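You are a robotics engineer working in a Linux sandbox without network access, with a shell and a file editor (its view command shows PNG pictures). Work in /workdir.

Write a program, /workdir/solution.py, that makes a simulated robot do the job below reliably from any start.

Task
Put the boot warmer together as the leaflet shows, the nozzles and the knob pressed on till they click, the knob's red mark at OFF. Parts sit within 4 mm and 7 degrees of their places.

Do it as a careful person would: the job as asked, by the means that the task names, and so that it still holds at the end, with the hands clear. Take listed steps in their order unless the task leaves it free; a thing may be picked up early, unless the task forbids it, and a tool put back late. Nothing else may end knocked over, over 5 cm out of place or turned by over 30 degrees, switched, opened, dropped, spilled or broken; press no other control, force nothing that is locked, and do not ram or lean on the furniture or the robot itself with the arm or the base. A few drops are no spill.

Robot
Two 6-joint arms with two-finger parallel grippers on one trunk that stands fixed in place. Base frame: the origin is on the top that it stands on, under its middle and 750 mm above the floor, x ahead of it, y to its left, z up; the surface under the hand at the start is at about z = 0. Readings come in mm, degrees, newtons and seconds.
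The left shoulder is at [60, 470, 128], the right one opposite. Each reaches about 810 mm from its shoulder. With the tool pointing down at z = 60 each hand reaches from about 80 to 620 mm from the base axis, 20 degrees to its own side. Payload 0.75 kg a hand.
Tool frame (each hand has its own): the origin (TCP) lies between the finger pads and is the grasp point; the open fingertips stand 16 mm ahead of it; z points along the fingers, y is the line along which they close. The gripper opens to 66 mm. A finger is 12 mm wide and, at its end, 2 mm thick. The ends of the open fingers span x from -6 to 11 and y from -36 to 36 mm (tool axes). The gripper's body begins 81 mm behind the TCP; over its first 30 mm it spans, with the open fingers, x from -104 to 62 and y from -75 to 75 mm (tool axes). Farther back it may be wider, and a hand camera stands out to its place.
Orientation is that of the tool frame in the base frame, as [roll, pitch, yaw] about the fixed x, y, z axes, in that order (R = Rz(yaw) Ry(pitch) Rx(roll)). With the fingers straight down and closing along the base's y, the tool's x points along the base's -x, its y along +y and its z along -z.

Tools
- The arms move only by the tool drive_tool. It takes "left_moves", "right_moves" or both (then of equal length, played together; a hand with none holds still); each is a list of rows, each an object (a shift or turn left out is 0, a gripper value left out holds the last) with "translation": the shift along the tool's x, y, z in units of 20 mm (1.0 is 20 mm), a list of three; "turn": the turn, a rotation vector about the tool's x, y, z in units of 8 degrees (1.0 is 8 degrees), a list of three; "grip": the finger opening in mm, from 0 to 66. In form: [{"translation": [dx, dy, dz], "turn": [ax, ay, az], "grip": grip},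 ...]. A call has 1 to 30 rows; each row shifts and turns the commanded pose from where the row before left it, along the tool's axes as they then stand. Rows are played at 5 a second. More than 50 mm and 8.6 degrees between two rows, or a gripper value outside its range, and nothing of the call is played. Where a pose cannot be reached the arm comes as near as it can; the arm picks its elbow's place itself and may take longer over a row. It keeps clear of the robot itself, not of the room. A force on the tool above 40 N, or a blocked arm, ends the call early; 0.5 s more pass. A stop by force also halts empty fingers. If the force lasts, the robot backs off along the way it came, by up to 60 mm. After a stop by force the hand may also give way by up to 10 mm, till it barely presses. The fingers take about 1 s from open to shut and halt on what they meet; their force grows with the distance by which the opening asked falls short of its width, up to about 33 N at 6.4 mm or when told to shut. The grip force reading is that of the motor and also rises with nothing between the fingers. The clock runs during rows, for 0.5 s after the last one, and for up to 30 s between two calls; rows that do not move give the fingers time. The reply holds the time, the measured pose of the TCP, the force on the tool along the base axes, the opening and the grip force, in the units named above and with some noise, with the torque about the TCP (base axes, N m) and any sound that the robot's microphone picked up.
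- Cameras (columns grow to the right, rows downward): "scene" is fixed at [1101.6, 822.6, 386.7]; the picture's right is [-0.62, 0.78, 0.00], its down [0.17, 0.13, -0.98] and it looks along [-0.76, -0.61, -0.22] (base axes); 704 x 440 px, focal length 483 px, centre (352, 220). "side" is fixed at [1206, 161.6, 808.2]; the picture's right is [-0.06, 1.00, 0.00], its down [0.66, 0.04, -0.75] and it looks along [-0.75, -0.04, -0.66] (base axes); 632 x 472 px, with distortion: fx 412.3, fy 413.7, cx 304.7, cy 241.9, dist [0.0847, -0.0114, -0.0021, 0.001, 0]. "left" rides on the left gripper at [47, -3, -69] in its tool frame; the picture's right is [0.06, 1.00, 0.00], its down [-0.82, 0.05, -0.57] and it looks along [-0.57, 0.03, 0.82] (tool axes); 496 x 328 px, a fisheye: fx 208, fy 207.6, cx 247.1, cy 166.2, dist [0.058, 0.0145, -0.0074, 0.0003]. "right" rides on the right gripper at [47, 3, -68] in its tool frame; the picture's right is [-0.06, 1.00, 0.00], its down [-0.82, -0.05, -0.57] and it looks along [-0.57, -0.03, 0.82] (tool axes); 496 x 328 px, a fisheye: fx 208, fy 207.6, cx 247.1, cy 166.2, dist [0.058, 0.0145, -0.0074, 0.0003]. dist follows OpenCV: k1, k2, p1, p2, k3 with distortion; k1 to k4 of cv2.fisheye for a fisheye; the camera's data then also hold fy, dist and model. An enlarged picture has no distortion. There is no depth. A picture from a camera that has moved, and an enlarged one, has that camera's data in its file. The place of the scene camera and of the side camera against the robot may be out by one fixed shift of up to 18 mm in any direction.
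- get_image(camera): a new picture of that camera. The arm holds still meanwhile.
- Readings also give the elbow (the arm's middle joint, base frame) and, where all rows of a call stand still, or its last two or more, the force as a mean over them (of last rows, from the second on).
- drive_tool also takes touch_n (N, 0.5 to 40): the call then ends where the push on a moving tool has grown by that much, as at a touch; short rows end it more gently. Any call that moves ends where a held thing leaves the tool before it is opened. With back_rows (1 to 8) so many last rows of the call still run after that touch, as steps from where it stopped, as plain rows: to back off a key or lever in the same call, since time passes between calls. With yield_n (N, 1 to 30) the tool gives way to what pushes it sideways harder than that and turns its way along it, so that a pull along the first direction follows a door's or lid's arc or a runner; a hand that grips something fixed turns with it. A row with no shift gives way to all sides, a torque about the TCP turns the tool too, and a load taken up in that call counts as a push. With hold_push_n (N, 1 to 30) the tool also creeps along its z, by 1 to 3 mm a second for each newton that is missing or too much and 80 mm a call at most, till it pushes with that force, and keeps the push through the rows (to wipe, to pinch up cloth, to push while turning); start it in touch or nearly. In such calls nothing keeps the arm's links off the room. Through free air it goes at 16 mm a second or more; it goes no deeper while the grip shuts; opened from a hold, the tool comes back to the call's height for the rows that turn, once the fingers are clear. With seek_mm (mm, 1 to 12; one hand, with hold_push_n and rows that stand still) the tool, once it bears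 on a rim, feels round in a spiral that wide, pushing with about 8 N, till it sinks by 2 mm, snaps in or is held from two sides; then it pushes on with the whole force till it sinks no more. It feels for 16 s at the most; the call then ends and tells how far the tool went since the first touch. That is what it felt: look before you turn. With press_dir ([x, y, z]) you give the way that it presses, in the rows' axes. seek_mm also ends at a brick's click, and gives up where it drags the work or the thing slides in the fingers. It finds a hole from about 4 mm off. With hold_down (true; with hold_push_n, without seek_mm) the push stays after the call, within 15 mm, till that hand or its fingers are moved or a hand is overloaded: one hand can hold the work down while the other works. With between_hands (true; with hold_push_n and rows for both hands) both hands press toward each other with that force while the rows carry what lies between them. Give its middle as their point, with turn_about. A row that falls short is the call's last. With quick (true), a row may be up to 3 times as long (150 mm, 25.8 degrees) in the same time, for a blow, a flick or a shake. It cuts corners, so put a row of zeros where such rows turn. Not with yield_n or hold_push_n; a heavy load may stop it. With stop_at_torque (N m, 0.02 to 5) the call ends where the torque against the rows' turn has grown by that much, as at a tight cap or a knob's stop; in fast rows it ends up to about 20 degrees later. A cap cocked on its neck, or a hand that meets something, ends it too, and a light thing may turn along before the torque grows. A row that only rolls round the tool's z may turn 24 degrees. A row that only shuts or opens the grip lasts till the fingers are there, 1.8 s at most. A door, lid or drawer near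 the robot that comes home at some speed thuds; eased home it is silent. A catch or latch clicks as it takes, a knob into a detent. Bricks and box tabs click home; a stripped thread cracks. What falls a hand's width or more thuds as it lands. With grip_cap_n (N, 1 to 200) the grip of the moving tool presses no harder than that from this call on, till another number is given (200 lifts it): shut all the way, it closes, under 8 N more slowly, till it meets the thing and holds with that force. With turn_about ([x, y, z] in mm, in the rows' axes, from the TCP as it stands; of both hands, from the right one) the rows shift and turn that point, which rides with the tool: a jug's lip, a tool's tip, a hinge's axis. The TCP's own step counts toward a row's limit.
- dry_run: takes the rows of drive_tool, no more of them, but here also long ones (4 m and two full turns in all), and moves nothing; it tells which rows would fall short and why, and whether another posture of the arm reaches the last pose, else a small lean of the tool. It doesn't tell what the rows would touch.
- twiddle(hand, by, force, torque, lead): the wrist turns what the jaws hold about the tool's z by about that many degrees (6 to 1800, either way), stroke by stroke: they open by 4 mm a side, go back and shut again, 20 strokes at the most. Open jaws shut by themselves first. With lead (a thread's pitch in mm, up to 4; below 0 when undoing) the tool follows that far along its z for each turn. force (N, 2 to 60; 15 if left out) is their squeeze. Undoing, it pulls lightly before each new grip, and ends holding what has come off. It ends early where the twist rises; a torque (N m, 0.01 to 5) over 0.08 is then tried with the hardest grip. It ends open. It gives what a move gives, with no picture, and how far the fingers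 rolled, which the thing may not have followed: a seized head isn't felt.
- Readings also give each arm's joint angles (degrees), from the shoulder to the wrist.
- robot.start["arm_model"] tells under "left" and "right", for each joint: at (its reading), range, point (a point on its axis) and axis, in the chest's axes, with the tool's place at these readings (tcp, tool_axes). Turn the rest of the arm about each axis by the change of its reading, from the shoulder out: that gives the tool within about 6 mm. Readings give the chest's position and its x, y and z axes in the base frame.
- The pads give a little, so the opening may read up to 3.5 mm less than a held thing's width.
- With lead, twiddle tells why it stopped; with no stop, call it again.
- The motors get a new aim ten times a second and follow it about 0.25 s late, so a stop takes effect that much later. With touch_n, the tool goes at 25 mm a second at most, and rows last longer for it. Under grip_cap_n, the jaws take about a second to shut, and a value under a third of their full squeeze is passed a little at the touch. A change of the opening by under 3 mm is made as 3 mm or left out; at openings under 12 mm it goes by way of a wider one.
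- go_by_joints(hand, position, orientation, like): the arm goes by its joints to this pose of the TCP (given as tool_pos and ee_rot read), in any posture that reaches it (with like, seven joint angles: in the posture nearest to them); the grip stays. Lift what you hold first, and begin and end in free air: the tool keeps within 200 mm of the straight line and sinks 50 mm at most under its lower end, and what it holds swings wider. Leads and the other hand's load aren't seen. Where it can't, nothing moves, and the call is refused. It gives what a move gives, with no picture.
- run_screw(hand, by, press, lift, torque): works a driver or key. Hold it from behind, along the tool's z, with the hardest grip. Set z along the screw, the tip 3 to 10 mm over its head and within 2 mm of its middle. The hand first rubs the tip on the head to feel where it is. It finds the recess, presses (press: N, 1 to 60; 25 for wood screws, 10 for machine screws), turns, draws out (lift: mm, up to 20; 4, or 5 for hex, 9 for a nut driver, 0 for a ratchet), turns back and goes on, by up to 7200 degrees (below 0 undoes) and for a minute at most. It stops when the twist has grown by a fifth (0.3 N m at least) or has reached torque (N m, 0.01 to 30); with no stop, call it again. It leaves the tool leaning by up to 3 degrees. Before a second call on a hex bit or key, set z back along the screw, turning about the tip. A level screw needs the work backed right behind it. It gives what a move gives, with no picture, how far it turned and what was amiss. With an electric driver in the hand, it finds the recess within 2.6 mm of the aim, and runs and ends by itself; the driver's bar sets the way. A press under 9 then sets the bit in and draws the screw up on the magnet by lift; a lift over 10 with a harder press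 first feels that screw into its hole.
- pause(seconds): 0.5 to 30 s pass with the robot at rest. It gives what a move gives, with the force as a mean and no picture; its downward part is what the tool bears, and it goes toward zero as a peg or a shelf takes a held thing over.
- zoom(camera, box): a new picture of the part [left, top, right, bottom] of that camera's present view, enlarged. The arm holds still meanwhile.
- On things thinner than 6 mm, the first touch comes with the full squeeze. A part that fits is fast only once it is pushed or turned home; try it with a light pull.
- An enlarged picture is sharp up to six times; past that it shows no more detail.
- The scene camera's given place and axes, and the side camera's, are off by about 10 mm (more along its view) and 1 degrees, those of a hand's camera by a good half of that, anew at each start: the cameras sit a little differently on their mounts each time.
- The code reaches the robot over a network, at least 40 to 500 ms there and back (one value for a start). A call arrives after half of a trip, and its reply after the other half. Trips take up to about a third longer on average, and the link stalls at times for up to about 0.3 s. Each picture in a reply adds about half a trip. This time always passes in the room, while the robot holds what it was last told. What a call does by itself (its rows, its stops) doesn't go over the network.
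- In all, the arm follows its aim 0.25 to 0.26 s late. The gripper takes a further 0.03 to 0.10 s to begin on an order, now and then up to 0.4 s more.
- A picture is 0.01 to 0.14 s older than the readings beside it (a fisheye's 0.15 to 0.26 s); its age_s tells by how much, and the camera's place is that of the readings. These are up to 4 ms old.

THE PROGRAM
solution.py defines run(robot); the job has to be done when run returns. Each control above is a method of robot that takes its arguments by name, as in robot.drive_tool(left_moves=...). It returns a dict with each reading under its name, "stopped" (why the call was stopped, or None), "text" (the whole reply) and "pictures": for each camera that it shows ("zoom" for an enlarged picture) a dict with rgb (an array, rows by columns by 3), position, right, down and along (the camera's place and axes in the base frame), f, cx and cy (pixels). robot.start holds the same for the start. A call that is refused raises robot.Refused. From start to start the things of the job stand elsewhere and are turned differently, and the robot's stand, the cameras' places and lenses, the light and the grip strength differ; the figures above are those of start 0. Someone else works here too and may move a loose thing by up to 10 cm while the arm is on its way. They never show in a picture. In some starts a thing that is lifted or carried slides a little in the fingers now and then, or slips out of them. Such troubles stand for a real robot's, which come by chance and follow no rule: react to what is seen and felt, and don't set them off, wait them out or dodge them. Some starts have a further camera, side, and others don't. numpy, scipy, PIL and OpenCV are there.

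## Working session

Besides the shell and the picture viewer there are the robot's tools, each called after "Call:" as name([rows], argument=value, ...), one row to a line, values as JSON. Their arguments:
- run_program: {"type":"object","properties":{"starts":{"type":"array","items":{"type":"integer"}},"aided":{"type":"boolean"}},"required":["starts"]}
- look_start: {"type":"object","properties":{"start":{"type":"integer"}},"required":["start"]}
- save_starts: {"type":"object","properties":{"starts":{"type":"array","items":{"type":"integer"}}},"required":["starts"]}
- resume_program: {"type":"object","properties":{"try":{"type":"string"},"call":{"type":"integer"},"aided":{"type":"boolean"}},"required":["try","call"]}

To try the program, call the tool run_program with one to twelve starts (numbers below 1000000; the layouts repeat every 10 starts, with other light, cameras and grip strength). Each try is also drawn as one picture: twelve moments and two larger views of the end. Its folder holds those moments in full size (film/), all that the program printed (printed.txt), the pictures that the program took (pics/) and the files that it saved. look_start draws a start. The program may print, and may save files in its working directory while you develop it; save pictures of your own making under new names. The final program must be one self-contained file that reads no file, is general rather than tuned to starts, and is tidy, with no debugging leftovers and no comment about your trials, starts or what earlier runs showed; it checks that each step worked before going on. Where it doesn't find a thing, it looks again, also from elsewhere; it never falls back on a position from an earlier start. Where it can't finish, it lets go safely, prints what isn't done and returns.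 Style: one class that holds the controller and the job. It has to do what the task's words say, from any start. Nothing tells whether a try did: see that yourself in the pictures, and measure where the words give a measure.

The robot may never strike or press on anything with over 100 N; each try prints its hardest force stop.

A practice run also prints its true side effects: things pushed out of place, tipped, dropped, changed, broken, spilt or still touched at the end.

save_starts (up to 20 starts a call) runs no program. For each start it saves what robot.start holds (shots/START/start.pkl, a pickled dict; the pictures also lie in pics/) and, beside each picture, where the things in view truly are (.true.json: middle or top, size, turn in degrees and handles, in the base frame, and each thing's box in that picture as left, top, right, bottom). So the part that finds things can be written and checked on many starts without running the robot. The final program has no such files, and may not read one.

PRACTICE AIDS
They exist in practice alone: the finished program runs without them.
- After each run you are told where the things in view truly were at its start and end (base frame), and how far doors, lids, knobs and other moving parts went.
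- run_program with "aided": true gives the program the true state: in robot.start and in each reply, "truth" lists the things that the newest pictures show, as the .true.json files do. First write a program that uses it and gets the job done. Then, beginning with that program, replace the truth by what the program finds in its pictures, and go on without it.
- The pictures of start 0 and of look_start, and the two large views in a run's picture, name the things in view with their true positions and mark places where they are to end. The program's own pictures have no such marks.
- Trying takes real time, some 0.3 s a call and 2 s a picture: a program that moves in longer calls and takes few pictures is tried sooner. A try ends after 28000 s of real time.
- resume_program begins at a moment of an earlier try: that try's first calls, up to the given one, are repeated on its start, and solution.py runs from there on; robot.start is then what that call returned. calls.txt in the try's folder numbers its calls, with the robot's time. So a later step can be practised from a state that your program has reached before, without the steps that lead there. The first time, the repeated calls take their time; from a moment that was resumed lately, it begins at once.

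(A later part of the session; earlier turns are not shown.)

```bash
cd /workdir && cat src/m_job.py src/n_survey.py
```

```text
# ---------------------------------------------------------------- the controller and the job

class Trouble(Exception):
    """A step did not go as planned."""


WORKPLACE = np.array([420.0, 0.0, 30.0])
UNKNOWN_TOP = hull(corners((170, 1200), (-900, 380), (0, 270)))
ROBOT_STAND = [hull(rings([(46, 0), (46, 1000)], 12))] + \
    [hull(rings([(115, 0), (115, 30), (70, 110)], 8, (60, y, 0))) for y in (-470, 470)]
SURROUNDINGS = [hull(corners((170, 1200), (430, 900), (0, 140))), hull(corners((-700, -210), (-900, 900), (0, 480)))] + \
    [hull(corners((-300, 1200), (720 * side, 1400 * side), (0, 480))) for side in (-1, 1)]
KEEP_OUT = ROBOT_STAND + SURROUNDINGS
ASIDE = [pose(about(2, yaw * DEG), (x, y, 0)) for x in (20, 55) for y in (185, 215) for yaw in (-12, 3, 18)]
SNAP, HARDEST_PUSH = "snap", 30
FOUND = 0.37
MOST_STEPS, MOST_SETBACKS = 60, 6
PARKED = np.array([0, -22, 85, 0, 85, 0]) * DEG


class BootWarmerJob:
    def __init__(self, robot):
        self.robot, self.reply, self.lenses = robot, robot.start, robot.start["pictures"]
        self.rng = np.random.default_rng(0)
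        self.arms = [self.new_arm(side) for side in ("left", "right")]
        self.fixed = {name: np.eye(4) for name in self.lenses if name not in ("left", "right")}
        self.base = self.board = self.leaflet = self.leaflet_home = None
        self.parts, self.sightings = [], []
        self.surveyed, self.setbacks, self.focus = False, 0, WORKPLACE

    # ------------------------------------------------------------ moving

    def new_arm(self, side):
        arm = Record(side=side, offsets=np.zeros(6), lens=np.eye(4), play=np.ones(6), held=None, grasp=None,
                     shoulder=np.add(self.reply["chest position"], self.reply["arm_model"][side]["point"][1]))
        self.read(arm)
        arm.aim = arm.read + friction(arm.shoulder, arm.read)[0]
        arm.mount = inverse(tool_pose(arm.shoulder, arm.read)) @ camera_pose(self.lenses[side])
        return arm

    def read(self, arm):
        """Takes the arm's state from the last reply; the tool's position refines the rounded joint readings."""
        joints = np.delete(self.reply[arm.side + "_joint angles"], 2) * JOINT_SIGNS[arm.side] * DEG
        miss = self.reply[arm.side + "_tool_pos"] - tool_pose(arm.shoulder, joints)[:3, 3]
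        arm.read = joints + np.linalg.pinv(jacobian(arm.shoulder, joints)[:3]) @ miss
        arm.opening = self.reply[arm.side + "_opening"]
        arm.force = np.array(self.reply[arm.side + "_wrist_force"])

    def joints(self, arm):
        return arm.read + arm.offsets

    def tool(self, arm):
        return tool_pose(arm.shoulder, self.joints(arm))

    def send(self, arm, aims, grip=None, **options):
        """Sends the motors' aims as rows, and returns what the robot told. A stop is trouble."""
        rows, told, last = [], "", arm.aim
        for aim in aims:
            whole = gap(*tool_pose(arm.shoulder, np.array([last, aim])))
            count = int(max(np.linalg.norm(whole[:3]) / 40, np.linalg.norm(whole[3:]) / (7 * DEG))) + 1
            poses = tool_pose(arm.shoulder, np.linspace(last, aim, count + 1))
            for step in inverse(poses[:-1]) @ poses[1:]:
                rows.append({"translation": (step[:3, 3] / 20).tolist(),
                             "turn": (turn_of(step[:3, :3]) / (8 * DEG)).tolist()})
            last = aim
        if grip is not None:
            rows[0]["grip"] = float(np.clip(grip, 0, OPEN))
        for first in range(0, len(rows), 30):
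            self.reply = self.robot.drive_tool(**{arm.side + "_moves": rows[first:first + 30]}, **options)
            told += self.reply["text"]
            self.read(arm)
            if self.reply["stopped"]:
                arm.aim, self.focus = arm.read, np.clip(self.tool(arm)[:3, 3], (150, -250, 30), (700, 300, 30))
                raise Trouble(self.reply["stopped"])
        arm.aim = last
        return told

    def follow(self, arm, path, grip=None, free=True):
        """Drives along true joint angles. Each joint's aim leads by what its friction costs, and at the end
        returns to where the joint does not creep. In free air, the outcome corrects the record of the aim."""
        start = arm.read
        path = np.vstack([start, path - arm.offsets, path[-1] - arm.offsets])
        sag, slack = np.moveaxis([friction(arm.shoulder, q) for q in path], 1, 0)
        slack, way = slack * arm.play, np.zeros(path.shape)
        for k in range(len(path) - 1):
            step = path[k + 1] - path[k]
            way[k:] = np.where(abs(step) > 1e-6, np.sign(step), way[k])
        told = self.send(arm, np.vstack([path + sag + way * slack, path[-1] + sag[-1]]), grip)
        if free:
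            arm.aim = np.where(abs(path[-1] - start) > slack[-1], arm.read + sag[-1], arm.aim)
        return told

    def feel_play(self, arm):
        """Measures the width of each joint's friction band by rocking the arm a little."""
        middle, lags = arm.aim, []
        for way in (-1, 1, -1, 1):
            self.send(arm, np.linspace(arm.aim, middle + way * ROCKING, 5)[1:])
            lags.append(way * np.sign(ROCKING) * (arm.aim - arm.read))
        sag, slack = friction(arm.shoulder, arm.read)
        arm.play = np.clip(np.mean(lags, axis=0) / slack, 0.4, 2.5)
        self.send(arm, [arm.aim - np.sign(ROCKING) * slack * arm.play])
        arm.aim = arm.read + sag

    def glide(self, arm, goal, step=7.0, grip=None, free=True):
        """Moves the tool to a pose on a straight line."""
        here = self.tool(arm)
        change = gap(here, goal)
        count = int((np.linalg.norm(change[:3]) + 150 * np.linalg.norm(change[3:])) / step) + 1
        path = posture(arm.shoulder, twist(np.outer(np.arange(1, count + 1) / count, change), here[:3, 3]) @ here)
        if leeway(path).min() < min(-6, leeway(self.joints(arm)) - 1):
            raise Trouble("the %s hand cannot reach along that line" % arm.side)
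        return self.follow(arm, path, grip, free)

    def settle(self, arm, goal, across=0.6, along=2.0, point=np.zeros(3)):
        """Corrects the tool's pose till a point that rides with it is within these level and upright limits.

        A joint can't make a step much smaller than its friction band, so other joints take such steps over."""
        limits = spread_of((across, across, along), 0.9)
        for _ in range(6):
            here, q = self.tool(arm), self.joints(arm)
            miss = gap(here @ shift(point), goal @ shift(point)) / limits
            if np.linalg.norm(miss) < 1:
                return
            if np.linalg.norm(gap(here, goal)[:3]) > 8:
                self.glide(arm, goal)
                continue
            rates = jacobian(arm.shoulder, q)
            rates[:3] += np.cross(rates[3:].T, here[:3, :3] @ point).T
            least, used = 0.3 * friction(arm.shoulder, q)[1] * arm.play, np.ones(6, bool)
            while used.any():
                usable = rates * used * least / limits[:, None]
                steps = np.linalg.solve(usable.T @ usable + 0.0005 * np.eye(6), usable.T @ miss)
                if abs(steps[used]).min() >= 1:
                    break
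                used[np.where(used, abs(steps), np.inf).argmin()] = False
            else:
                return
            self.follow(arm, (q + steps * least)[None])

    def rise(self, arm):
        """Opens the hand, tips the arm back till it is above anything on the table, and swings it in if need be."""
        path = self.joints(arm) - np.outer(np.arange(1, 16), (0, 2.5 * DEG, 0, 0, 0, 0))
        path = path[:(tool_pose(arm.shoulder, path)[:, 2, 3] < 330).sum() + 1]
        ahead = path[-1] * (path[-1, 0] * arm.shoulder[1] < 0, 1, 1, 1, 1, 1)
        self.follow(arm, np.vstack([path, between(path[-1], ahead, 24, True)]), OPEN)

    def furniture(self):
        return [t for t in (self.base, self.board, self.leaflet) if t]

    def solids_but(self, *left_out):
        return solids_of(t for t in self.furniture() + self.parts if not among(t, left_out))

    def obstacles(self, arm):
        other = self.arms[arm is self.arms[0]]
        return self.solids_but(arm.held) + KEEP_OUT + ([] if self.surveyed else [UNKNOWN_TOP]) + \
            arm_solids(other.shoulder, self.joints(other), other.opening)

    def skin(self, arm):
        if arm.held is None:
            return hand_skin(arm.opening)
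        return np.vstack([hand_skin(arm.opening), carry(arm.grasp, arm.held.model.skin)])

    def go(self, arm, goal, grip=None):
        """Takes the arm to a posture by a way that is clear of everything known."""
        skin = self.skin(arm) if grip is None else np.vstack([self.skin(arm), hand_skin(grip)])
        for margin in (30, 16):
            way = find_route(arm.shoulder, self.joints(arm), goal, skin, self.obstacles(arm), margin)
            if way is not None:
                return self.follow(arm, np.vstack([between(a, b, 24, True) for a, b in zip(way, way[1:])]), grip)
        raise Trouble("no clear way for the %s arm" % arm.side)

    def park(self, arm):
        if travel(self.joints(arm), PARKED) > 80:
            self.go(arm, PARKED)

    def call_up(self, arm):
        """Makes way for an arm by parking the other one."""
        self.park(self.arms[arm is self.arms[0]])

    # ------------------------------------------------------------ looking

    def look(self, camera, point, radius):
        """An enlarged view of the ball of this radius around the point, or None if the camera can't show it."""
        lens, own = self.lenses[camera], next((arm for arm in self.arms if arm.side == camera), None)
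        if own:
            read = tool_pose(own.shoulder, own.read)
            correction = self.tool(own) @ own.lens @ inverse(read)
            eye = correction @ read @ own.mount
        else:
            correction = self.fixed[camera]
            eye = correction @ camera_pose(lens)
        ray = carry(inverse(eye), [point])[0]
        size = np.array(lens["rgb"].shape[1::-1])
        middle, half = lens_pixel(lens, ray), max(8.0, lens["f"] * np.arctan2(radius, np.linalg.norm(ray)))
        low, high = np.maximum(middle - half, 0).astype(int), np.minimum(middle + half, size).astype(int)
        if ray[2] <= 0 or (high - low).min() < min(half, size[1]) / 2:
            return None
        picture = self.robot.zoom(camera=camera, box=[*low.tolist(), *high.tolist()])["pictures"]["zoom"]
        blockers = [s for arm in self.arms for s in
                    (arm_solids(arm.shoulder, self.joints(arm), arm.opening)[-2 if arm is own else 0:])]
        view = make_view(picture, correction, blockers)
        view.camera, view.arm = camera, own
        if own:
            view.joints, view.mount = own.read, inverse(read) @ view.read
        return view

    def viewpoint(self, arm, point, distance, earlier=()):
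        """A posture from which the hand's camera sees the point, as unlike the earlier views as may be."""
        count = 1500
        heading, tilt, roll, stretch = self.rng.uniform((-np.pi, 0, -np.pi, 1), (np.pi, 48 * DEG, np.pi, 1.7),
                                                        (count, 4)).T
        sight = pointing(heading, tilt, roll)
        axes = sight @ about(1, SIGHT)
        eyes = point - sight[..., 2] * (distance * stretch)[:, None]
        q = posture(arm.shoulder, pose(axes, eyes - axes @ LENS))
        merit = -60 * stretch - 0.3 * tilt / DEG - 0.015 * travel(q, self.joints(arm))
        if earlier:
            directions = unit(point - np.array([view.pose[:3, 3] for view in earlier]))
            merit += np.minimum(np.arccos((sight[..., 2] @ directions.T).max(1).clip(-1, 1)) / DEG, 35)
        own = [view.joints for view in earlier if view.arm is arm]
        if own:
            merit += 0.3 * np.minimum(abs(q[:, None] - own)[..., 3:], 50 * DEG).sum(2).min(1) / DEG
        solids = self.obstacles(arm)
        screens = solids_of(t for t in self.furniture() if clearance(solids_of([t]), np.array([point]))[0] > 0)
        for k in [k for k in np.argsort(-merit) if leeway(q[k]) > 6][:200]:
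            if arm_room(arm.shoulder, q[k], self.skin(arm), solids) > 32 and \
                    not hidden(screens, np.array([point]), eyes[k])[0]:
                return q[k]
        return None

    def look_from_elsewhere(self, arm, point, distance, earlier=()):
        """Moves the hand's camera to a new viewpoint and returns its wide view, or None if there is none."""
        q = self.viewpoint(arm, point, distance, earlier)
        if q is None:
            return None
        self.call_up(arm)
        self.go(arm, q)
        tool = self.tool(arm)
        return self.look(arm.side, carry(tool, [LENS + about(1, -SIGHT) @ (0, 0, 100)])[0], 55)

    # ------------------------------------------------------------ calibration

    def register(self, views, things, frame, spread, blurs=(10, 5, 2.5), needed=0.5, points=50):
        """Corrects the pose of one camera's views by the known things in them, or returns None if they don't fit."""
        fit = full_fit(views, things, frame, spread, self.solids_but(*things), blurs)
        for view in views:
            view.maps.clear()
        if fit.score < needed or fit.count < points:
            return None
        for view in views:
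            view.pose = inverse(fit.motion) @ view.pose
        return fit

    def sight_base(self, view, shifts, turns):
        """Keeps a hand's view of the base for the calibration, if it shows the base well."""
        spread = spread_of(shifts, turns)
        fit = self.register([view], [self.base, self.board], view.pose, spread)
        if fit:
            view.anchor = inverse(self.base.pose) @ view.pose
            view.doubt = spread[:, None] * inverse(fit.sureness) * spread
            self.sightings.append(view)

    def sight_fingers(self, arm, views):
        """Finds the camera's place on the hand from views of the open fingers."""
        views = [Record(**{**vars(view), "blockers": [], "pose": arm.lens @ view.mount}) for view in views]
        view, spread = views[0], spread_of(7, 0.6)
        fit = full_fit(views, [thing(fingers_model(OPEN))], view.pose, spread, blurs=(16, 8, 4, 2.5))
        view.pose = inverse(fit.motion) @ view.pose
        view.doubt, view.anchor = spread[:, None] * inverse(fit.sureness) * spread, None
        for used in views:
            used.maps.clear()
        if fit.score > 0.4:
            self.sightings = [s for s in self.sightings if s.arm is not arm or s.anchor is not None] + [view]
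            arm.lens = view.pose @ inverse(view.mount)

    def calibrate(self):
        """Fits both arms' joint offsets, their cameras' mounts and the base's pose to all sightings."""
        spread = np.r_[np.tile(np.r_[np.array([1.2, 0.6, 0.6, 2, 2, 3]) * DEG, spread_of(8, 0.6)], 2), 50, 50, 0.2]
        floors = [np.diag(spread_of(0.3, 0.1) ** 2), np.diag(spread_of(0.7, 0.15) ** 2)]
        weights = [np.linalg.cholesky(inverse(view.doubt + floors[view.anchor is not None])).T
                   for view in self.sightings]
        base = self.base.pose

        def apply(x):
            x = x * spread
            for arm, own in zip(self.arms, x[:24].reshape(2, 12)):
                arm.offsets, arm.lens = own[:6], twist(own[6:], LENS)
            return base @ pose(about(2, x[26]), (x[24], x[25], 0))

        def misfit(x):
            where, out = apply(x), [x]
            for view, weight in zip(self.sightings, weights):
                expected, found = view.arm.lens @ view.mount, view.pose
                if view.anchor is not None:
                    expected, found = self.expected_pose(view), where @ view.anchor
                out.append(weight @ gap(np.eye(4), inverse(found) @ expected))
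            return np.concatenate(out)

        change = apply(least_squares(misfit, np.zeros(27), loss="soft_l1", f_scale=2.0).x) @ inverse(base)
        for t in self.furniture() + self.parts:
            t.pose = change @ t.pose
        self.fixed = {name: change @ correction for name, correction in self.fixed.items()}
        for view in self.sightings:
            if view.anchor is not None:
                view.pose = self.base.pose @ view.anchor

    def expected_pose(self, view):
        """Where the calibration says that a hand's camera was for a view."""
        return tool_pose(view.arm.shoulder, view.joints + view.arm.offsets) @ view.arm.lens @ view.mount

    def find_base(self, arm):
        """Looks down on the workplace, from one viewpoint after another, till the base is recognised."""
        views = []
        for attempt in range(6):
            point = WORKPLACE + min(attempt, 2) * self.rng.uniform(-80, 80, 3) * (1, 1, 0)
            view = self.look_from_elsewhere(arm, point, 400, views)
            if view is None:
                continue
            views.append(view)
            found = []
            for at in sweep([view], BASE, BOARD_TOP, WORKPLACE, 6):
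                fit = full_fit([view], [thing(BASE, at)], at, spread_of(10, (3, 3, 4)))
                found.append((fit.score * min(1, fit.count / 120), fit.motion @ at))
            score, at = max(found, key=lambda f: f[0], default=(0, None))
            if score > 0.55:
                level = pose(about(2, np.arctan2(at[1, 0], at[0, 0])), (at[0, 3], at[1, 3], BOARD_TOP))
                view.pose = level @ inverse(at) @ view.pose
                self.base, self.board = thing(BASE, level), thing(BOARD, level @ BOARD_FROM_BASE)
                self.sight_base(view, 5, 1)
                return view
        raise Trouble("the warmer's base was not found")

    def get_bearings(self):
        """Finds the base, calibrates arms and cameras on it, and returns the views of the whole workplace."""
        for arm in self.arms:
            self.rise(arm)
        views = []
        for arm in self.arms:
            self.call_up(arm)
            fingers = [self.look(arm.side, self.tool(arm)[:3, 3], 50)]
            self.sight_fingers(arm, fingers)
            if self.base is None:
                views.append(self.find_base(arm))
            ends = sorted(carry(self.base.pose, [(-270, 10, 20), (230, 10, 20)]),
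                          key=lambda end: np.linalg.norm(end - arm.shoulder))
            middle = carry(self.base.pose, [(0, 20, 50)])[0]
            for k, point in enumerate([middle, ends[0], ends[0], middle, ends[0], middle]):
                view = self.look_from_elsewhere(arm, point, 380, views)
                if view is not None:
                    views.append(view)
                    self.sight_base(view, *((10, 3) if k < 2 else (5, 1)))
                    if k in (1, 4):
                        fingers.append(self.look(arm.side, self.tool(arm)[:3, 3], 50))
                        self.sight_fingers(arm, fingers)
                    self.calibrate()
                    if k == 0:
                        self.feel_play(arm)
        self.park(self.arms[1])
        self.board.pose = fine_fit(views, [self.board], self.board.pose, level_spread(4),
                                   solids_of([self.base])).motion @ self.board.pose
        return views


    # ------------------------------------------------------------ finding things

    def floor(self, places):
        """The height of what things rest on at these places (x, y)."""
        return BOARD_TOP * (clearance(solids_of([self.board]), np.c_[places, np.full(len(places), 4.0)], 1.0) < 0)

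    def fixed_views(self, camera):
        """A fixed camera's views of the two halves of the workplace."""
        views = [self.look(camera, point, 240) for point in carry(self.base.pose, [(-230, 20, 50), (200, 20, 50)])]
        return [view for view in views if view]

    def align_fixed(self, camera, views, spread, blurs, needed):
        """Corrects a fixed camera's pose by all that is known, and tells whether that fitted."""
        things = [t for t in self.furniture() + self.parts if t is not self.leaflet]
        fit = views and self.register(views, things, self.base.pose, spread, blurs, needed)
        if fit:
            self.fixed[camera] = inverse(fit.motion) @ self.fixed[camera]
        return bool(fit)

    def find_leaflet(self, wide, views):
        behind = carry(self.base.pose, [(0, 300, 100)])[0]
        for _ in range(4):
            found = [(0, None)]
            for at in sweep(wide, LEAFLET, 0, behind, 8):
                fit = full_fit(wide + views, [thing(LEAFLET, at)], at, level_spread(12), solids_of([self.base]))
                found.append((fit.score * min(1, fit.count / 200), fit.motion @ at))
            score, at = max(found, key=lambda f: f[0])
            if score > 0.56:
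                self.leaflet = thing(LEAFLET, at)
                return
            view = self.look_from_elsewhere(self.arms[1], behind, 450, wide)
            wide = wide + [view] if view else wide
        raise Trouble("the leaflet was not found")

    def missing(self):
        return without(KIT, [part.model for part in self.parts])

    def weigh(self, views, part, reach, record=None):
        """Fits a resting part to the views, in place of its earlier record, and notes how well they bear it out."""
        others = self.solids_but(record, self.board)
        fit = refit(views, part, resting_spread(part, reach), others)
        part.pose = fit.pose
        part.merit = fit.score + likeness(views, part.model, middle_of(part)[None], part.pose[None, :3, 2], 2.5,
                                          others)[0]
        return part

    def search(self, views):
        """Looks in the views for the parts whose places are not known."""
        taken = self.solids_but(self.board) + ROBOT_STAND
        places = carry(self.base.pose, corners(np.arange(-530, 460, 10), np.arange(-170, 310, 10), (12,)))
        places, found = places[(clearance(taken, places) > 8) & (clearance(ROBOT_STAND, places) > 25)][:, :2], []
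        for model in {model.name: model for model in self.missing()}.values():
            for at in likely_poses(views, model, places, self.floor, taken):
                found.append(self.weigh(views, thing(model, at), 4))
                if at[2, 2] < 0.5:
                    found.append(self.weigh(views, end_for_end(found[-1]), 4))
        for part in sorted(found, key=lambda part: -part.merit):
            if part.merit > 0.88 and among(part.model, self.missing()) and \
                    not clashes(part, self.solids_but(self.board) + ROBOT_STAND):
                self.parts.append(part)
                if part.model is KNOB:
                    part.pose = part.pose @ pose(about(2, mark_angle(views, part, taken)[0]))
        for view in views:
            view.maps.clear()

    def survey(self):
        """Finds the base, the leaflet and the parts, and how the cameras truly sit."""
        views, wide, halves = self.get_bearings(), [], {}
        for camera in list(self.fixed):
            own = [self.look(camera, carry(self.base.pose, [(0, 100, 50)])[0], 480)] + self.fixed_views(camera)
            if own[0] and self.align_fixed(camera, own, spread_of(22, (1, 1, 2.5)), (16, 8, 4, 2.5), 0.4):
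                wide.append(own[0])
                halves[camera] = own[1:]
        self.find_leaflet(wide, views)
        self.search(views + sum(halves.values(), []))
        self.fixed = {camera: self.fixed[camera] for camera, own in halves.items()
                      if self.align_fixed(camera, own, spread_of(3, 0.5), (5, 2.5), 0.5)}
        self.surveyed, self.leaflet_home = True, self.leaflet.pose

    def track(self, t, views, riders=()):
        """Follows a large thing, and what rides on it, in case it has been moved."""
        others = self.solids_but(t, *riders)
        fits = [full_fit(views, [t], t.pose, level_spread(3), others)]
        if fits[0].score < 0.5:
            fits.append(full_fit(views, [t], t.pose, level_spread(45), others, (24, 12, 6, 3)))
        fit = max(fits, key=lambda fit: fit.score)
        step = distance(t.pose, fit.motion @ t.pose)
        self.note("track %s %.1f" % (t.model.name, step), fit=fit)
        if fit.score > 0.45 and step > 3:
            for rider in (t, *riders):
                rider.pose = fit.motion @ rider.pose

    def take_stock(self):
        """Looks the workplace over again, from more and more sides, till the place of every part is known."""
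        known, self.surveyed = self.parts, False
        views = [view for camera in self.fixed for view in self.fixed_views(camera)]
        left, middle, right = carry(self.base.pose, [(-280, 10, 20), (0, 40, 60), (230, 10, 20)])
        for attempt, points in enumerate([(self.focus, self.focus), (left, right, middle), (left, left, right, right)]):
            fresh = []
            for point in points:
                arm = min(self.arms, key=lambda arm: np.linalg.norm(point - arm.shoulder))
                view = self.look_from_elsewhere(arm, point, 340, views + fresh)
                fresh += [view] if view else []
            if not attempt:
                self.track(self.base, views or fresh, [part for part in known if part.seat])
                self.track(self.board, views or fresh)
                self.track(self.leaflet, views + fresh)
            for view in fresh:
                self.register([view], [self.base, self.board], view.pose, spread_of(3, 0.7))
            views += fresh
            self.parts = known
            trials = [self.weigh(views, thing(part.model, part.pose), 3, part) for part in known]
            self.note("stock", text=[(t.model.name[:5], round(float(t.merit), 2)) for t in trials])
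            self.parts = [part for part, trial in zip(known, trials) if trial.merit > (0.7 if part.seat else 0.88)]
            self.parts = [part for part in self.parts if not part.seat or
                          among(part.seat.host, self.parts + [self.base])]
            for part, trial in zip(known, trials):
                part.pose = part.pose if part.seat or trial.merit <= 0.88 else trial.pose
            self.search(views)
            if not self.missing():
                break
        self.surveyed = True
```

```bash
cd /workdir && cat src/o_plan.py src/f_plan.py src/b_models.py
```

```text
    # ------------------------------------------------------------ planning

    def loose(self):
        return [part for part in self.parts if not part.seat]

    def undone(self):
        """The kinds of part that have yet to be put on, in the leaflet's order."""
        return without(KIT, [part.model for part in self.parts if part.seat])

    def free_seats(self, model):
        """The places that still wait for such a part: each with its pose, its host, and how deep the part goes on."""
        if model is KNOB:
            seats = [Record(host=self.base, local=pose(about(2, np.pi / 2), SHAFT + (KNOB_SEAT,)),
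                            depth=SHAFT_TOP - KNOB_SEAT)]
        elif not model.clicks:
            seats = [Record(host=self.base, local=shift(socket + (SOCKET_FLOOR,)), depth=SOCKET_TOP - SOCKET_FLOOR)
                     for socket in (INNER_SOCKETS if model is SHORT_TUBE else OUTER_SOCKETS)]
        else:
            tube = SHORT_TUBE if model is MITTEN_NOZZLE else LONG_TUBE
            seats = [Record(host=part, local=shift((tube.length - SPIGOT) * UP), depth=SPIGOT)
                     for part in self.parts if part.model is tube and part.seat]
        return [seat for seat in seats if not any(
            part.seat and part.seat.host is seat.host and np.allclose(part.seat.local, seat.local)
            for part in self.parts)]

    def scene(self, part, seat=None, staying=None):
        """What the hand has to mind at a part's resting place, or at its seat.

        Loose things can be cleared away, except those that are staying; by default all are."""
        ground = self.base if seat else self.board
        loose = [hurdle_of(t) for t in self.loose() + [self.leaflet] if t is not part]
        for h in loose:
            h.price = np.inf if staying is None or among(h.owner, staying) else h.price
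        floor, *raised = solids_of([ground])
        fixed = raised + self.solids_but(part, ground, *[h.owner for h in loose]) + KEEP_OUT
        return Record(floor=[floor], hurdles=[hurdle(fixed, 4)] + loose)

    def best_arm(self, part, seat, stations, finder, openings, least=-np.inf):
        """The best way, with either arm, to take hold of a part. A narrower opening is liked less."""
        best = Record(merit=-np.inf, part=part, seat=seat, stations=stations)
        for opening in openings:
            cost = (openings[0] - opening) / 12
            for arm in sorted(self.arms, key=lambda arm: np.linalg.norm(arm.shoulder - middle_of(part))):
                merit, holds = finder(arm.shoulder, opening, max(least, best.merit) + cost, stations=stations)
                if holds:
                    best.merit, best.holds, best.arm, best.opening = merit - cost, holds, arm, opening
        return best

    def best_way(self, part, seat, least=-12):
        """The best way to take a part straight to a seat. After setbacks, other ways get a chance."""
        choices = [(hold, liking + self.rng.normal() * 0.2 * self.setbacks) for hold, liking in firm_holds(part.model)]
        stations = [(part.pose, self.scene(part, None, [])), (seat_pose(seat), self.scene(part, seat, []))]
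        return self.best_arm(part, seat, stations, partial(best_hold, choices=choices, keyed=part.model is KNOB),
                             [spread_for(part.model)], least)

    def best_pinch(self, part, staying=(), count=80000):
        """The best way merely to lift a part."""
        scene = self.scene(part, None, staying)
        scene.hurdles += [] if standing(part) else [hurdle(solids_of([part]), 2.5)]
        room = clearance(solids_of(t for t in self.loose() if t is not part), carry(part.pose, part.model.skin)).min()
        return self.best_arm(part, None, [(part.pose, scene)],
                             partial(best_loose_hold, choices=loose_holds(part, room, self.rng, count)),
                             np.linspace(min(OPEN, part.model.width + 22), part.model.width + 8, 3))

    def plan(self, model):
        """Chooses the next part of a kind and its seat so that its twin can follow, or a part to set down first."""
        loose, seats = [part for part in self.loose() if part.model is model], self.free_seats(model)
        ways = [self.best_way(part, seat) for part in loose for seat in seats]
        for way in ways:
            way.outlook, was = 1.1 * way.merit, way.part.pose
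            if len(loose) > 1 and len(seats) > 1 and way.merit > max(other.merit for other in ways) - 3:
                way.part.pose, way.part.seat = seat_pose(way.seat), way.seat
                way.outlook += 9 + max(-9, self.best_way(loose[way.part is loose[0]], seats[way.seat is seats[0]],
                                                         -9).merit)
                way.part.pose, way.part.seat = was, None
        best = max(ways, key=lambda way: way.outlook)
        for part in loose if best.merit < -5 else ():
            pinch = self.best_pinch(part)
            pinch.merit -= part.price + 1
            best = max(best, pinch, key=lambda way: way.merit)
        return best

    def raised(self, part):
        """All that stands above the floor, but for a part."""
        return self.solids_but(part, self.board) + solids_of([self.board])[1:] + KEEP_OUT

    def free_spots(self, part):
        """Places (x, y) with room round them, either well on the board or well off it."""
        spots = carry(self.base.pose, corners(np.arange(-440, 361, 30), np.arange(-70, 241, 28), (0,)))[:, :2]
        around = (spots[:, None] + rings([(36, 0)], 8)[:, :2]).reshape(-1, 2)
        level = np.ptp(self.floor(around).reshape(-1, 8), axis=1) == 0
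        room = clearance(self.raised(part), np.c_[spots, self.floor(spots) + 12])
        return spots[level & (room > 38)]

    def find_rest(self, arm, ways):
        """Where to set the held part down so that it is out of these ways and easy to take up again."""
        part, model = arm.held, arm.held.model
        spots, turns = self.free_spots(part), resting_turns(model, arm.grasp)
        middles = np.c_[spots, self.floor(spots)][:, None] + np.outer(lowest(model, turns[:, 2, 2]), UP)
        rests = (pose(turns, middles) @ shift(-model.length / 2 * UP)).reshape(-1, 4, 4)
        middles, opening, scene = middles.reshape(-1, 3), spread_for(model), self.scene(part)
        hopes = reach_ease(arm.shoulder, rests @ inverse(arm.grasp), opening) + 1.5 * (rests[:, 2, 2] - 1) - \
            np.linalg.norm(middles - middle_of(part), axis=1) / 400 + \
            0.3 * self.setbacks * np.repeat(self.rng.normal(size=len(spots)), len(turns))
        for other in self.loose():
            if other is not part:
                hopes -= 4 * np.exp(-np.linalg.norm((middles - middle_of(other))[:, :2], axis=1) / 70)
        some = np.argsort(-hopes)[:500]
        some = some[np.isfinite(hopes[some])]
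        points = carry(rests[some], model.skin)
        room = clearance(self.raised(part), points).min(-1)
        hopes = hopes[some] - reach_ease(arm.shoulder, rests[some] @ inverse(arm.grasp), opening) - \
            np.where(room > 14, 3 * np.exp(-room / 20), np.inf) + \
            np.concatenate([ease(arm.shoulder, rests[chunk] @ inverse(arm.grasp), opening, scene)
                            for chunk in np.array_split(some, 10)])
        best, was, seats = (-np.inf, None), part.pose, self.free_seats(model)
        for k in distinct(np.c_[middles[some], 100 * rests[some, :3, 0]], hopes, 70, 24):
            part.pose = rests[some[k]]
            hope = hopes[k] - nuisance(part, ways)
            if hope - 2 > best[0]:
                again = [self.best_way(part, seat, best[0] - hope) for seat in seats] or \
                    [self.best_pinch(part, count=4000)]
                best = max(best, (hope + max(-15, *[way.merit for way in again]), part.pose), key=lambda b: b[0])
        part.pose = was
        if best[1] is None:
            raise Trouble("there is no place to set the %s down" % model.name)
        return best[1]

    def find_slide(self, goals, ways):
        """The best path for the leaflet to one of the goals, with the arm and the hold for it."""
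        leaflet, best = self.leaflet, Record(merit=-np.inf)
        solids = self.solids_but(leaflet) + ROBOT_STAND
        for goal in goals:
            paths = slides(leaflet.pose, goal)
            paths = shift(np.outer([0] + [25] * 11 + [0], UP)) @ paths
            room = clearance(solids, carry(paths[:, 1:], LEAFLET.skin), 30.0).min(-1)
            costs = np.exp(-room / 6).sum(-1)
            path, cost = paths[costs.argmin()], costs.min() + min(20, nuisance(thing(LEAFLET, goal), ways))
            for arm in self.arms:
                for hold in LEAFLET.holds:
                    merit = reach_ease(arm.shoulder, path @ hold, OPEN).min() - cost
                    if merit > best.merit:
                        best = Record(merit=merit, arm=arm, hold=hold, path=path)
        return best


# ---------------------------------------------------------------- choosing how to hold a part

AZIMUTHS = pose(about(2, np.arange(36) * 10 * DEG))
STANDOFF, LIFT = 55.0, 40.0


def spread_for(model):
    """The opening with which the hand comes up to a part."""
    return min(OPEN, model.width + 20)


def seat_pose(seat):
    return seat.host.pose @ seat.local


def hold_of(height, back, tilt, roll):
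    """The tool's pose in a part's frame, with the fingers aimed at a height on its axis."""
    axes = pointing(0.0, tilt * DEG, roll * DEG)
    return pose(axes, height * UP - back * axes[:, 2])


def aim_of(hold):
    """The point on a part's axis at which a hold's fingers are aimed."""
    return (hold[2, 3] - hold[2, 2] * (hold[:2, 3] @ hold[:2, 2]) / max(hold[:2, 2] @ hold[:2, 2], 1e-9)) * UP


def firm_holds(model):
    """The holds from one azimuth with which a part can be put on, each with how much it is liked."""
    return [(hold_of(height, back, tilt, roll), -abs(tilt - model.tilt) / 25 - 0.5 * rank - 0.4 * deep - roll / 70)
            for rank, height in enumerate(model.grips) for deep, back in enumerate(model.backs)
            for tilt in (range(5, 70, 10) if model is KNOB else range(25, 110, 10)) for roll in (0, 180)]


def pressing_holds(model):
    """The poses in which the tips of the shut fingers bear on the middle of a part's top."""
    holds = []
    for tilt in range(5, 60, 10):
        for roll, corner in ((0, FINGER[0, 2]), (180, FINGER[0, 0])):
            axes = pointing(0.0, tilt * DEG, roll * DEG)
            holds.append((pose(axes, model.length * UP - axes @ corner), -tilt / 20 - roll / 180))
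    return holds


def loose_holds(part, room, rng, count):
    """Random holds that will do for moving a part elsewhere, and how much each is liked.

    Closing fingers turn a lying part into line with them, which it needs room for."""
    model, upright = part.model, standing(part)
    heading, roll = rng.uniform(-np.pi, np.pi, (2, count))
    tilt, back = rng.uniform(0, 80 * DEG, count), rng.uniform(model.backs[0], 15, count)
    axes = part.pose[:3, :3].T @ pointing(heading, tilt, np.round(roll / np.pi) * np.pi if upright else roll)
    height, skew = rng.choice(model.pinches, count), np.arcsin(abs(axes[:, 2, 1])) / DEG
    liking = -(skew / 25) ** 2 * (1 + 6 * np.exp(-max(room, 0) / 10)) - ((back - model.backs[0]) / 8) ** 2 - \
        abs(height - model.length / 2) / 60
    fit = (skew < 42) & (upright | (abs(axes[:, 2, 2]) < 0.97))
    return pose(axes, np.outer(height, UP) - back[:, None] * axes[..., 2])[fit], liking[fit]


def stages_of(tools):
    """The poses that the hand passes through at a grasp: in it, on the way out, and lifted."""
    return np.stack([tools, tools @ shift(-STANDOFF / 2 * UP), tools @ shift(-STANDOFF * UP),
                     shift(LIFT * UP) @ tools], -3)


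def reach_ease(shoulder, tools, opening):
    """How easily the joints take the hand into and out of each tool pose: near 0 at best, -inf where they can't."""
    q = posture(shoulder, stages_of(tools))
    free = leeway(q).min(-1)
    low = carry(tools, np.vstack(both_fingers(FINGER[0], opening) + tuple(HAND_BLOCKS)))[..., 2].min(-1)
    fit = (free > 2) & (np.ptp(q, axis=-2).max(-1) < 50 * DEG) & (low > 0.5)
    return np.where(fit, -3 * np.exp(-free.clip(0) / 8) - abs(q[..., 0, 3::2]).sum(-1) / 5, -np.inf)


def hurdle(solids, weight, price=np.inf, owner=None):
    """Solids to keep clear of, how much nearness to them counts, and what it costs to clear them away."""
    return Record(solids=solids, weight=weight, price=price, owner=owner)


def hurdle_of(t):
    """A loose thing as a hurdle. At a touch it would fall over or roll away."""
    return hurdle(solids_of([t]), 7, t.price, t)


def hindrances(shoulder, tools, opening, hurdles):
    """For each hurdle, what it costs the grasps at these tool poses; inf where it is in the way."""
    q, skin = posture(shoulder, stages_of(tools)), hand_skin(opening)
    rooms = [(h, arm_room(shoulder, q, skin, h.solids, 30.0, False).min(-1)) for h in hurdles]
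    return [np.where(room > 1.5, h.weight * (np.exp(-room / 7) - np.exp(-30 / 7)), np.inf) for h, room in rooms]


def ease(shoulder, tools, opening, scene):
    """The ease of grasps with regard to a scene's floor, which may be all but touched, and its hurdles."""
    out = reach_ease(shoulder, tools, opening)
    fit = np.isfinite(out)
    if fit.any():
        points = carry(tools[fit], hand_skin(opening))
        floor = np.minimum(clearance(scene.floor, points, 15.0), points[..., 2]).min(-1)
        costs = hindrances(shoulder, tools[fit], opening, scene.hurdles)
        out[fit] -= np.where(floor > 0.5, 1.5 * np.exp(-floor / 2.5), np.inf) + \
            sum(np.minimum(cost, h.price) for cost, h in zip(costs, scene.hurdles))
    return out


def best_hold(shoulder, opening, least, choices, stations, keyed):
    """The best of some holds, from any azimuth, that serves at all stations: poses of the part, each with its scene.

    Returns its merit, if over the least, and the hold at each station. A keyed part allows only one azimuth."""
    def merge(tables):
        return tables[0] + sum(t if keyed else t.max(-1, keepdims=True) for t in tables[1:])

    holds, liking = map(np.array, zip(*choices))
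    holds, best = AZIMUTHS @ holds[:, None], (-np.inf, [])
    hopes = merge([reach_ease(shoulder, at @ holds, opening) for at, _ in stations]).max(1) + liking
    for k in np.argsort(-hopes)[:150]:
        if hopes[k] <= max(best[0], least) + 0.6:
            break
        tables = []
        for at, scene in stations:
            if not tables or np.isfinite(tables[-1]).any():
                tables.append(ease(shoulder, at @ holds[k], opening, scene))
        total = merge(tables) + liking[k]
        if total.max() > max(best[0], least):
            best = total.max(), [holds[k, (total if keyed else table).argmax()] for table in tables]
    return best


def best_loose_hold(shoulder, opening, least, choices, stations):
    """The same for a great many holds, each from its own azimuth, at a single station."""
    (holds, liking), ((at, scene),), best = choices, stations, (-np.inf, [])
    hopes = liking + np.concatenate([reach_ease(shoulder, at @ some, opening) for some in np.array_split(holds, 8)])
    for some in np.array_split(np.argsort(-hopes)[:3600], 60):
        if hopes[some[0]] <= max(best[0], least) + 0.4:
            break
        merits = ease(shoulder, at @ holds[some], opening, scene) + liking[some]
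        if merits.max() > max(best[0], least):
            best = merits.max(), [holds[some[merits.argmax()]]]
    return best


def blockers_of(way):
    """The loose things that a way of taking a part counts on being cleared away."""
    return [h.owner for (at, scene), hold in zip(way.stations, way.holds) for h, cost in
            zip(scene.hurdles, hindrances(way.arm.shoulder, at @ hold, way.opening, scene.hurdles)) if cost > h.price]


def nuisance(t, ways):
    """How much a thing, where it is, hinders these ways of taking other parts."""
    return sum(hindrances(way.arm.shoulder, at @ hold, way.opening, [hurdle_of(t)])[0]
               for way in ways for (at, _), hold in zip(way.stations, way.holds))


def resting_turns(model, grasp):
    """The attitudes in which a held part may be set down: upright, or lying with the hand on top."""
    fingers = inverse(grasp)[:3, 2]
    lying = about(1, (90 - model.lean) * DEG) @ about(2, -np.arctan2(fingers[1], fingers[0]))
    yaws = AZIMUTHS[::2, :3, :3]
    return np.vstack([yaws, yaws @ lying])


def slides(start, goal):
    """Level paths from one pose to another, which differ in whether x, y or the turn comes first."""
    change = gap(start, goal)
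    shares = np.linspace(0, 1, 13)[:, None] ** corners(*[(1, 0.5, 2)] * 3)[:, None, [0, 1, 2, 2, 2, 2]]
    return (twist((shares * change).reshape(-1, 6), start[:3, 3]) @ start).reshape(-1, 13, 4, 4)


# ---------------------------------------------------------------- the things of the job

def thing(model, at=np.eye(4)):
    """A model at a pose. Its price is what a plan is charged for moving it merely to make way."""
    return Record(model=model, pose=at, seat=None, snapped=False, price=3.0)


def among(one, things):
    return any(one is t for t in things)


def without(wanted, found):
    """The wanted models that are left when each found one has struck out one of its kind."""
    return [model for k, model in enumerate(wanted)
            if sum(m is model for m in wanted[:k + 1]) > sum(m is model for m in found)]


def standing(part):
    return part.pose[2, 2] > 0.5


def width_at(model, height):
    return 2 * np.interp(height, model.outer[:, 1], model.outer[:, 0])


def solids_of(things):
    return [placed(solid, t.pose) for t in things for solid in t.model.solids]


def turned(name, profile, pieces, **more):
    """A round part, upright on its lower rim. The pieces are the convex stretches of its profile."""
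    profile = np.array(profile, float)
    length, radius = profile[:, 1].max(), profile[:, 0].max()
    outer = profile[pieces[0][0]:pieces[-1][1] + 1]
    heights = np.linspace(0, length, int(length / 11) + 2)
    skin = rings(np.vstack([outer, np.c_[np.interp(heights, outer[:, 1], outer[:, 0]), heights]]), 10)
    return shape([(np.eye(4), profile)], solids=[hull(rings(profile[a:b + 1])) for a, b in pieces],
                 name=name, length=length, radius=radius, outer=outer, skin=skin, **more)


def tube(name, length, grips):
    collar = length - 26
    return turned(name, [(13, 2), (13, 0), (16, 0), (16, collar), (18.6, collar), (18.6, collar + 6),
                         (16, collar + 6), (16, length), (13, length), (13, length - 2)],
                  [(2, 3), (4, 5), (6, 7)], width=32, tint="pale", lean=1.0, clicks=False,
                  grips=grips, pinches=(22, 42, length - 46, length - 4), backs=(0, 6), tilt=45)


KNOB = turned("knob", [(0, 0), (15.7, 0), (15.7, 18.5), (14.6, 20), (0, 20)], [(1, 3)],
              width=31.5, tint="pale", lean=0.0, clicks=True,
              grips=(11,), pinches=(12,), backs=(11, 13), tilt=25)
SHORT_TUBE = tube("short tube", 105, (58,))
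LONG_TUBE = tube("long tube", 165, (75, 58, 110))
MITTEN_NOZZLE = turned("mitten nozzle", [(17.5, 2), (17.5, 0), (20.4, 0), (20.4, 28), (13, 68), (8, 74), (0, 74)],
                       [(2, 5)], width=40.8, tint="orange", lean=-10.5, clicks=True,
                       grips=(18, 31, 42), pinches=(16, 30, 46), backs=(3, 7), tilt=45)
BOOT_NOZZLE = turned("boot nozzle", [(17.5, 2), (17.5, 0), (20.4, 0), (20.4, 20), (25, 32), (25, 50), (20, 62),
                                     (8, 67), (0, 67)],
                     [(2, 3), (3, 7)], width=50, tint="dark", lean=0.0, clicks=True,
                     grips=(42, 52), pinches=(43, 52), backs=(0, 6), tilt=45)
KIT = (KNOB, SHORT_TUBE, SHORT_TUBE, MITTEN_NOZZLE, MITTEN_NOZZLE, LONG_TUBE, LONG_TUBE, BOOT_NOZZLE, BOOT_NOZZLE)

BOARD_TOP, PEG_TOP = 9.0, 20.0
BASE_TOP, SOCKET_TOP, SOCKET_FLOOR, SHAFT_TOP, KNOB_SEAT = 48.0, 73.0, 48.5, 61.5, 48.5
INNER_SOCKETS, OUTER_SOCKETS = ((-32, 28), (32, 28)), ((-96, 28), (96, 28))
SHAFT = (0, -38)
SPIGOT = 20.0


def base_model():
    """The warmer's base: origin under its middle, x along its length, y from the dial to the sockets."""
    round_off = 10
    inner = corners((-120, 120), (-60, 60), (13, BASE_TOP - round_off))
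    lathes = [(pose(swing(UP, unit(a - b)), b), [(round_off, 0), (round_off, np.linalg.norm(a - b))])
              for i, a in enumerate(inner) for b in inner[:i] if (a != b).sum() == 1]
    ball = unit(np.array([c for c in corners(*[(-1, 0, 1)] * 3) if c.any()])) * round_off
    solids = [hull((inner[:, None] + ball).reshape(-1, 3))]
    for x, y in INNER_SOCKETS + OUTER_SOCKETS:
        lathes.append((shift((x, y, 0)), [(22.7, BASE_TOP), (22.7, SOCKET_TOP), (18, SOCKET_TOP),
                                          (17.5, SOCKET_TOP - 3)]))
        solids.append(hull(rings([(22.7, BASE_TOP), (22.7, SOCKET_TOP - 1)], at=(x, y, 0))))
    lathes.append((shift(SHAFT + (0,)), [(3, BASE_TOP), (3, SHAFT_TOP), (0, SHAFT_TOP)]))
    lathes.append((shift((-85, -42, 0)), [(3.7, BASE_TOP), (3.7, BASE_TOP + 1.3), (0, BASE_TOP + 1.3)]))
    return shape(lathes, solids=solids, name="base", tint="green", spots=corners((-80, 0, 80), (-50, -15), (BASE_TOP,)))


def loop(points):
    return [(points[i - 1], points[i]) for i in range(len(points))]


def board_model():
    """The parts board, with its origin in the middle of its top."""
    top = np.array([(-300, -110, 0), (300, -110, 0), (300, 110, 0), (-300, 110, 0)], float)
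    foot = top - BOARD_TOP * UP
    pegs = [hull(rings([(11.5, 0), (11.5, PEG_TOP)], 8, (x, 3, 0))) for x in (-250, -180, 180, 250)]
    return shape(lines=loop(top) + loop(foot), solids=[hull(np.vstack([top, foot]))] + pegs, name="board")


def leaflet_model():
    """The leaflet on its leaning stand, facing its own -y. It can be carried by the middle of its top edge."""
    face = np.array([(-211, -96, 4.5), (211, -96, 4.5), (211, 55, 267), (-211, 55, 267)])
    foot = corners((-210, 210), (-96, 97), (0, 4))
    ridge = [corner + about(0, a) @ (0, 2, 0) - 2 * UP for corner in face[2:] for a in np.arange(0, 181, 30) * DEG]
    skin = np.vstack([np.linspace(a, b, 22) for a, b in loop(face) + loop(foot[[0, 2, 6, 4]])])
    handle = pose(about(0, 150 * DEG), (0, 45.5, 246))
    return shape(lines=loop(face), solids=[hull(np.vstack([face[:2], ridge, foot]))], name="leaflet", tint="pale",
                 spots=face.mean(0) + 0.85 * (face - face.mean(0)), skin=skin,
                 holds=np.array([handle, handle @ pose(about(2, np.pi))]))


BASE, BOARD, LEAFLET = base_model(), board_model(), leaflet_model()
BOARD_FROM_BASE = shift((0, 30, 0))
```

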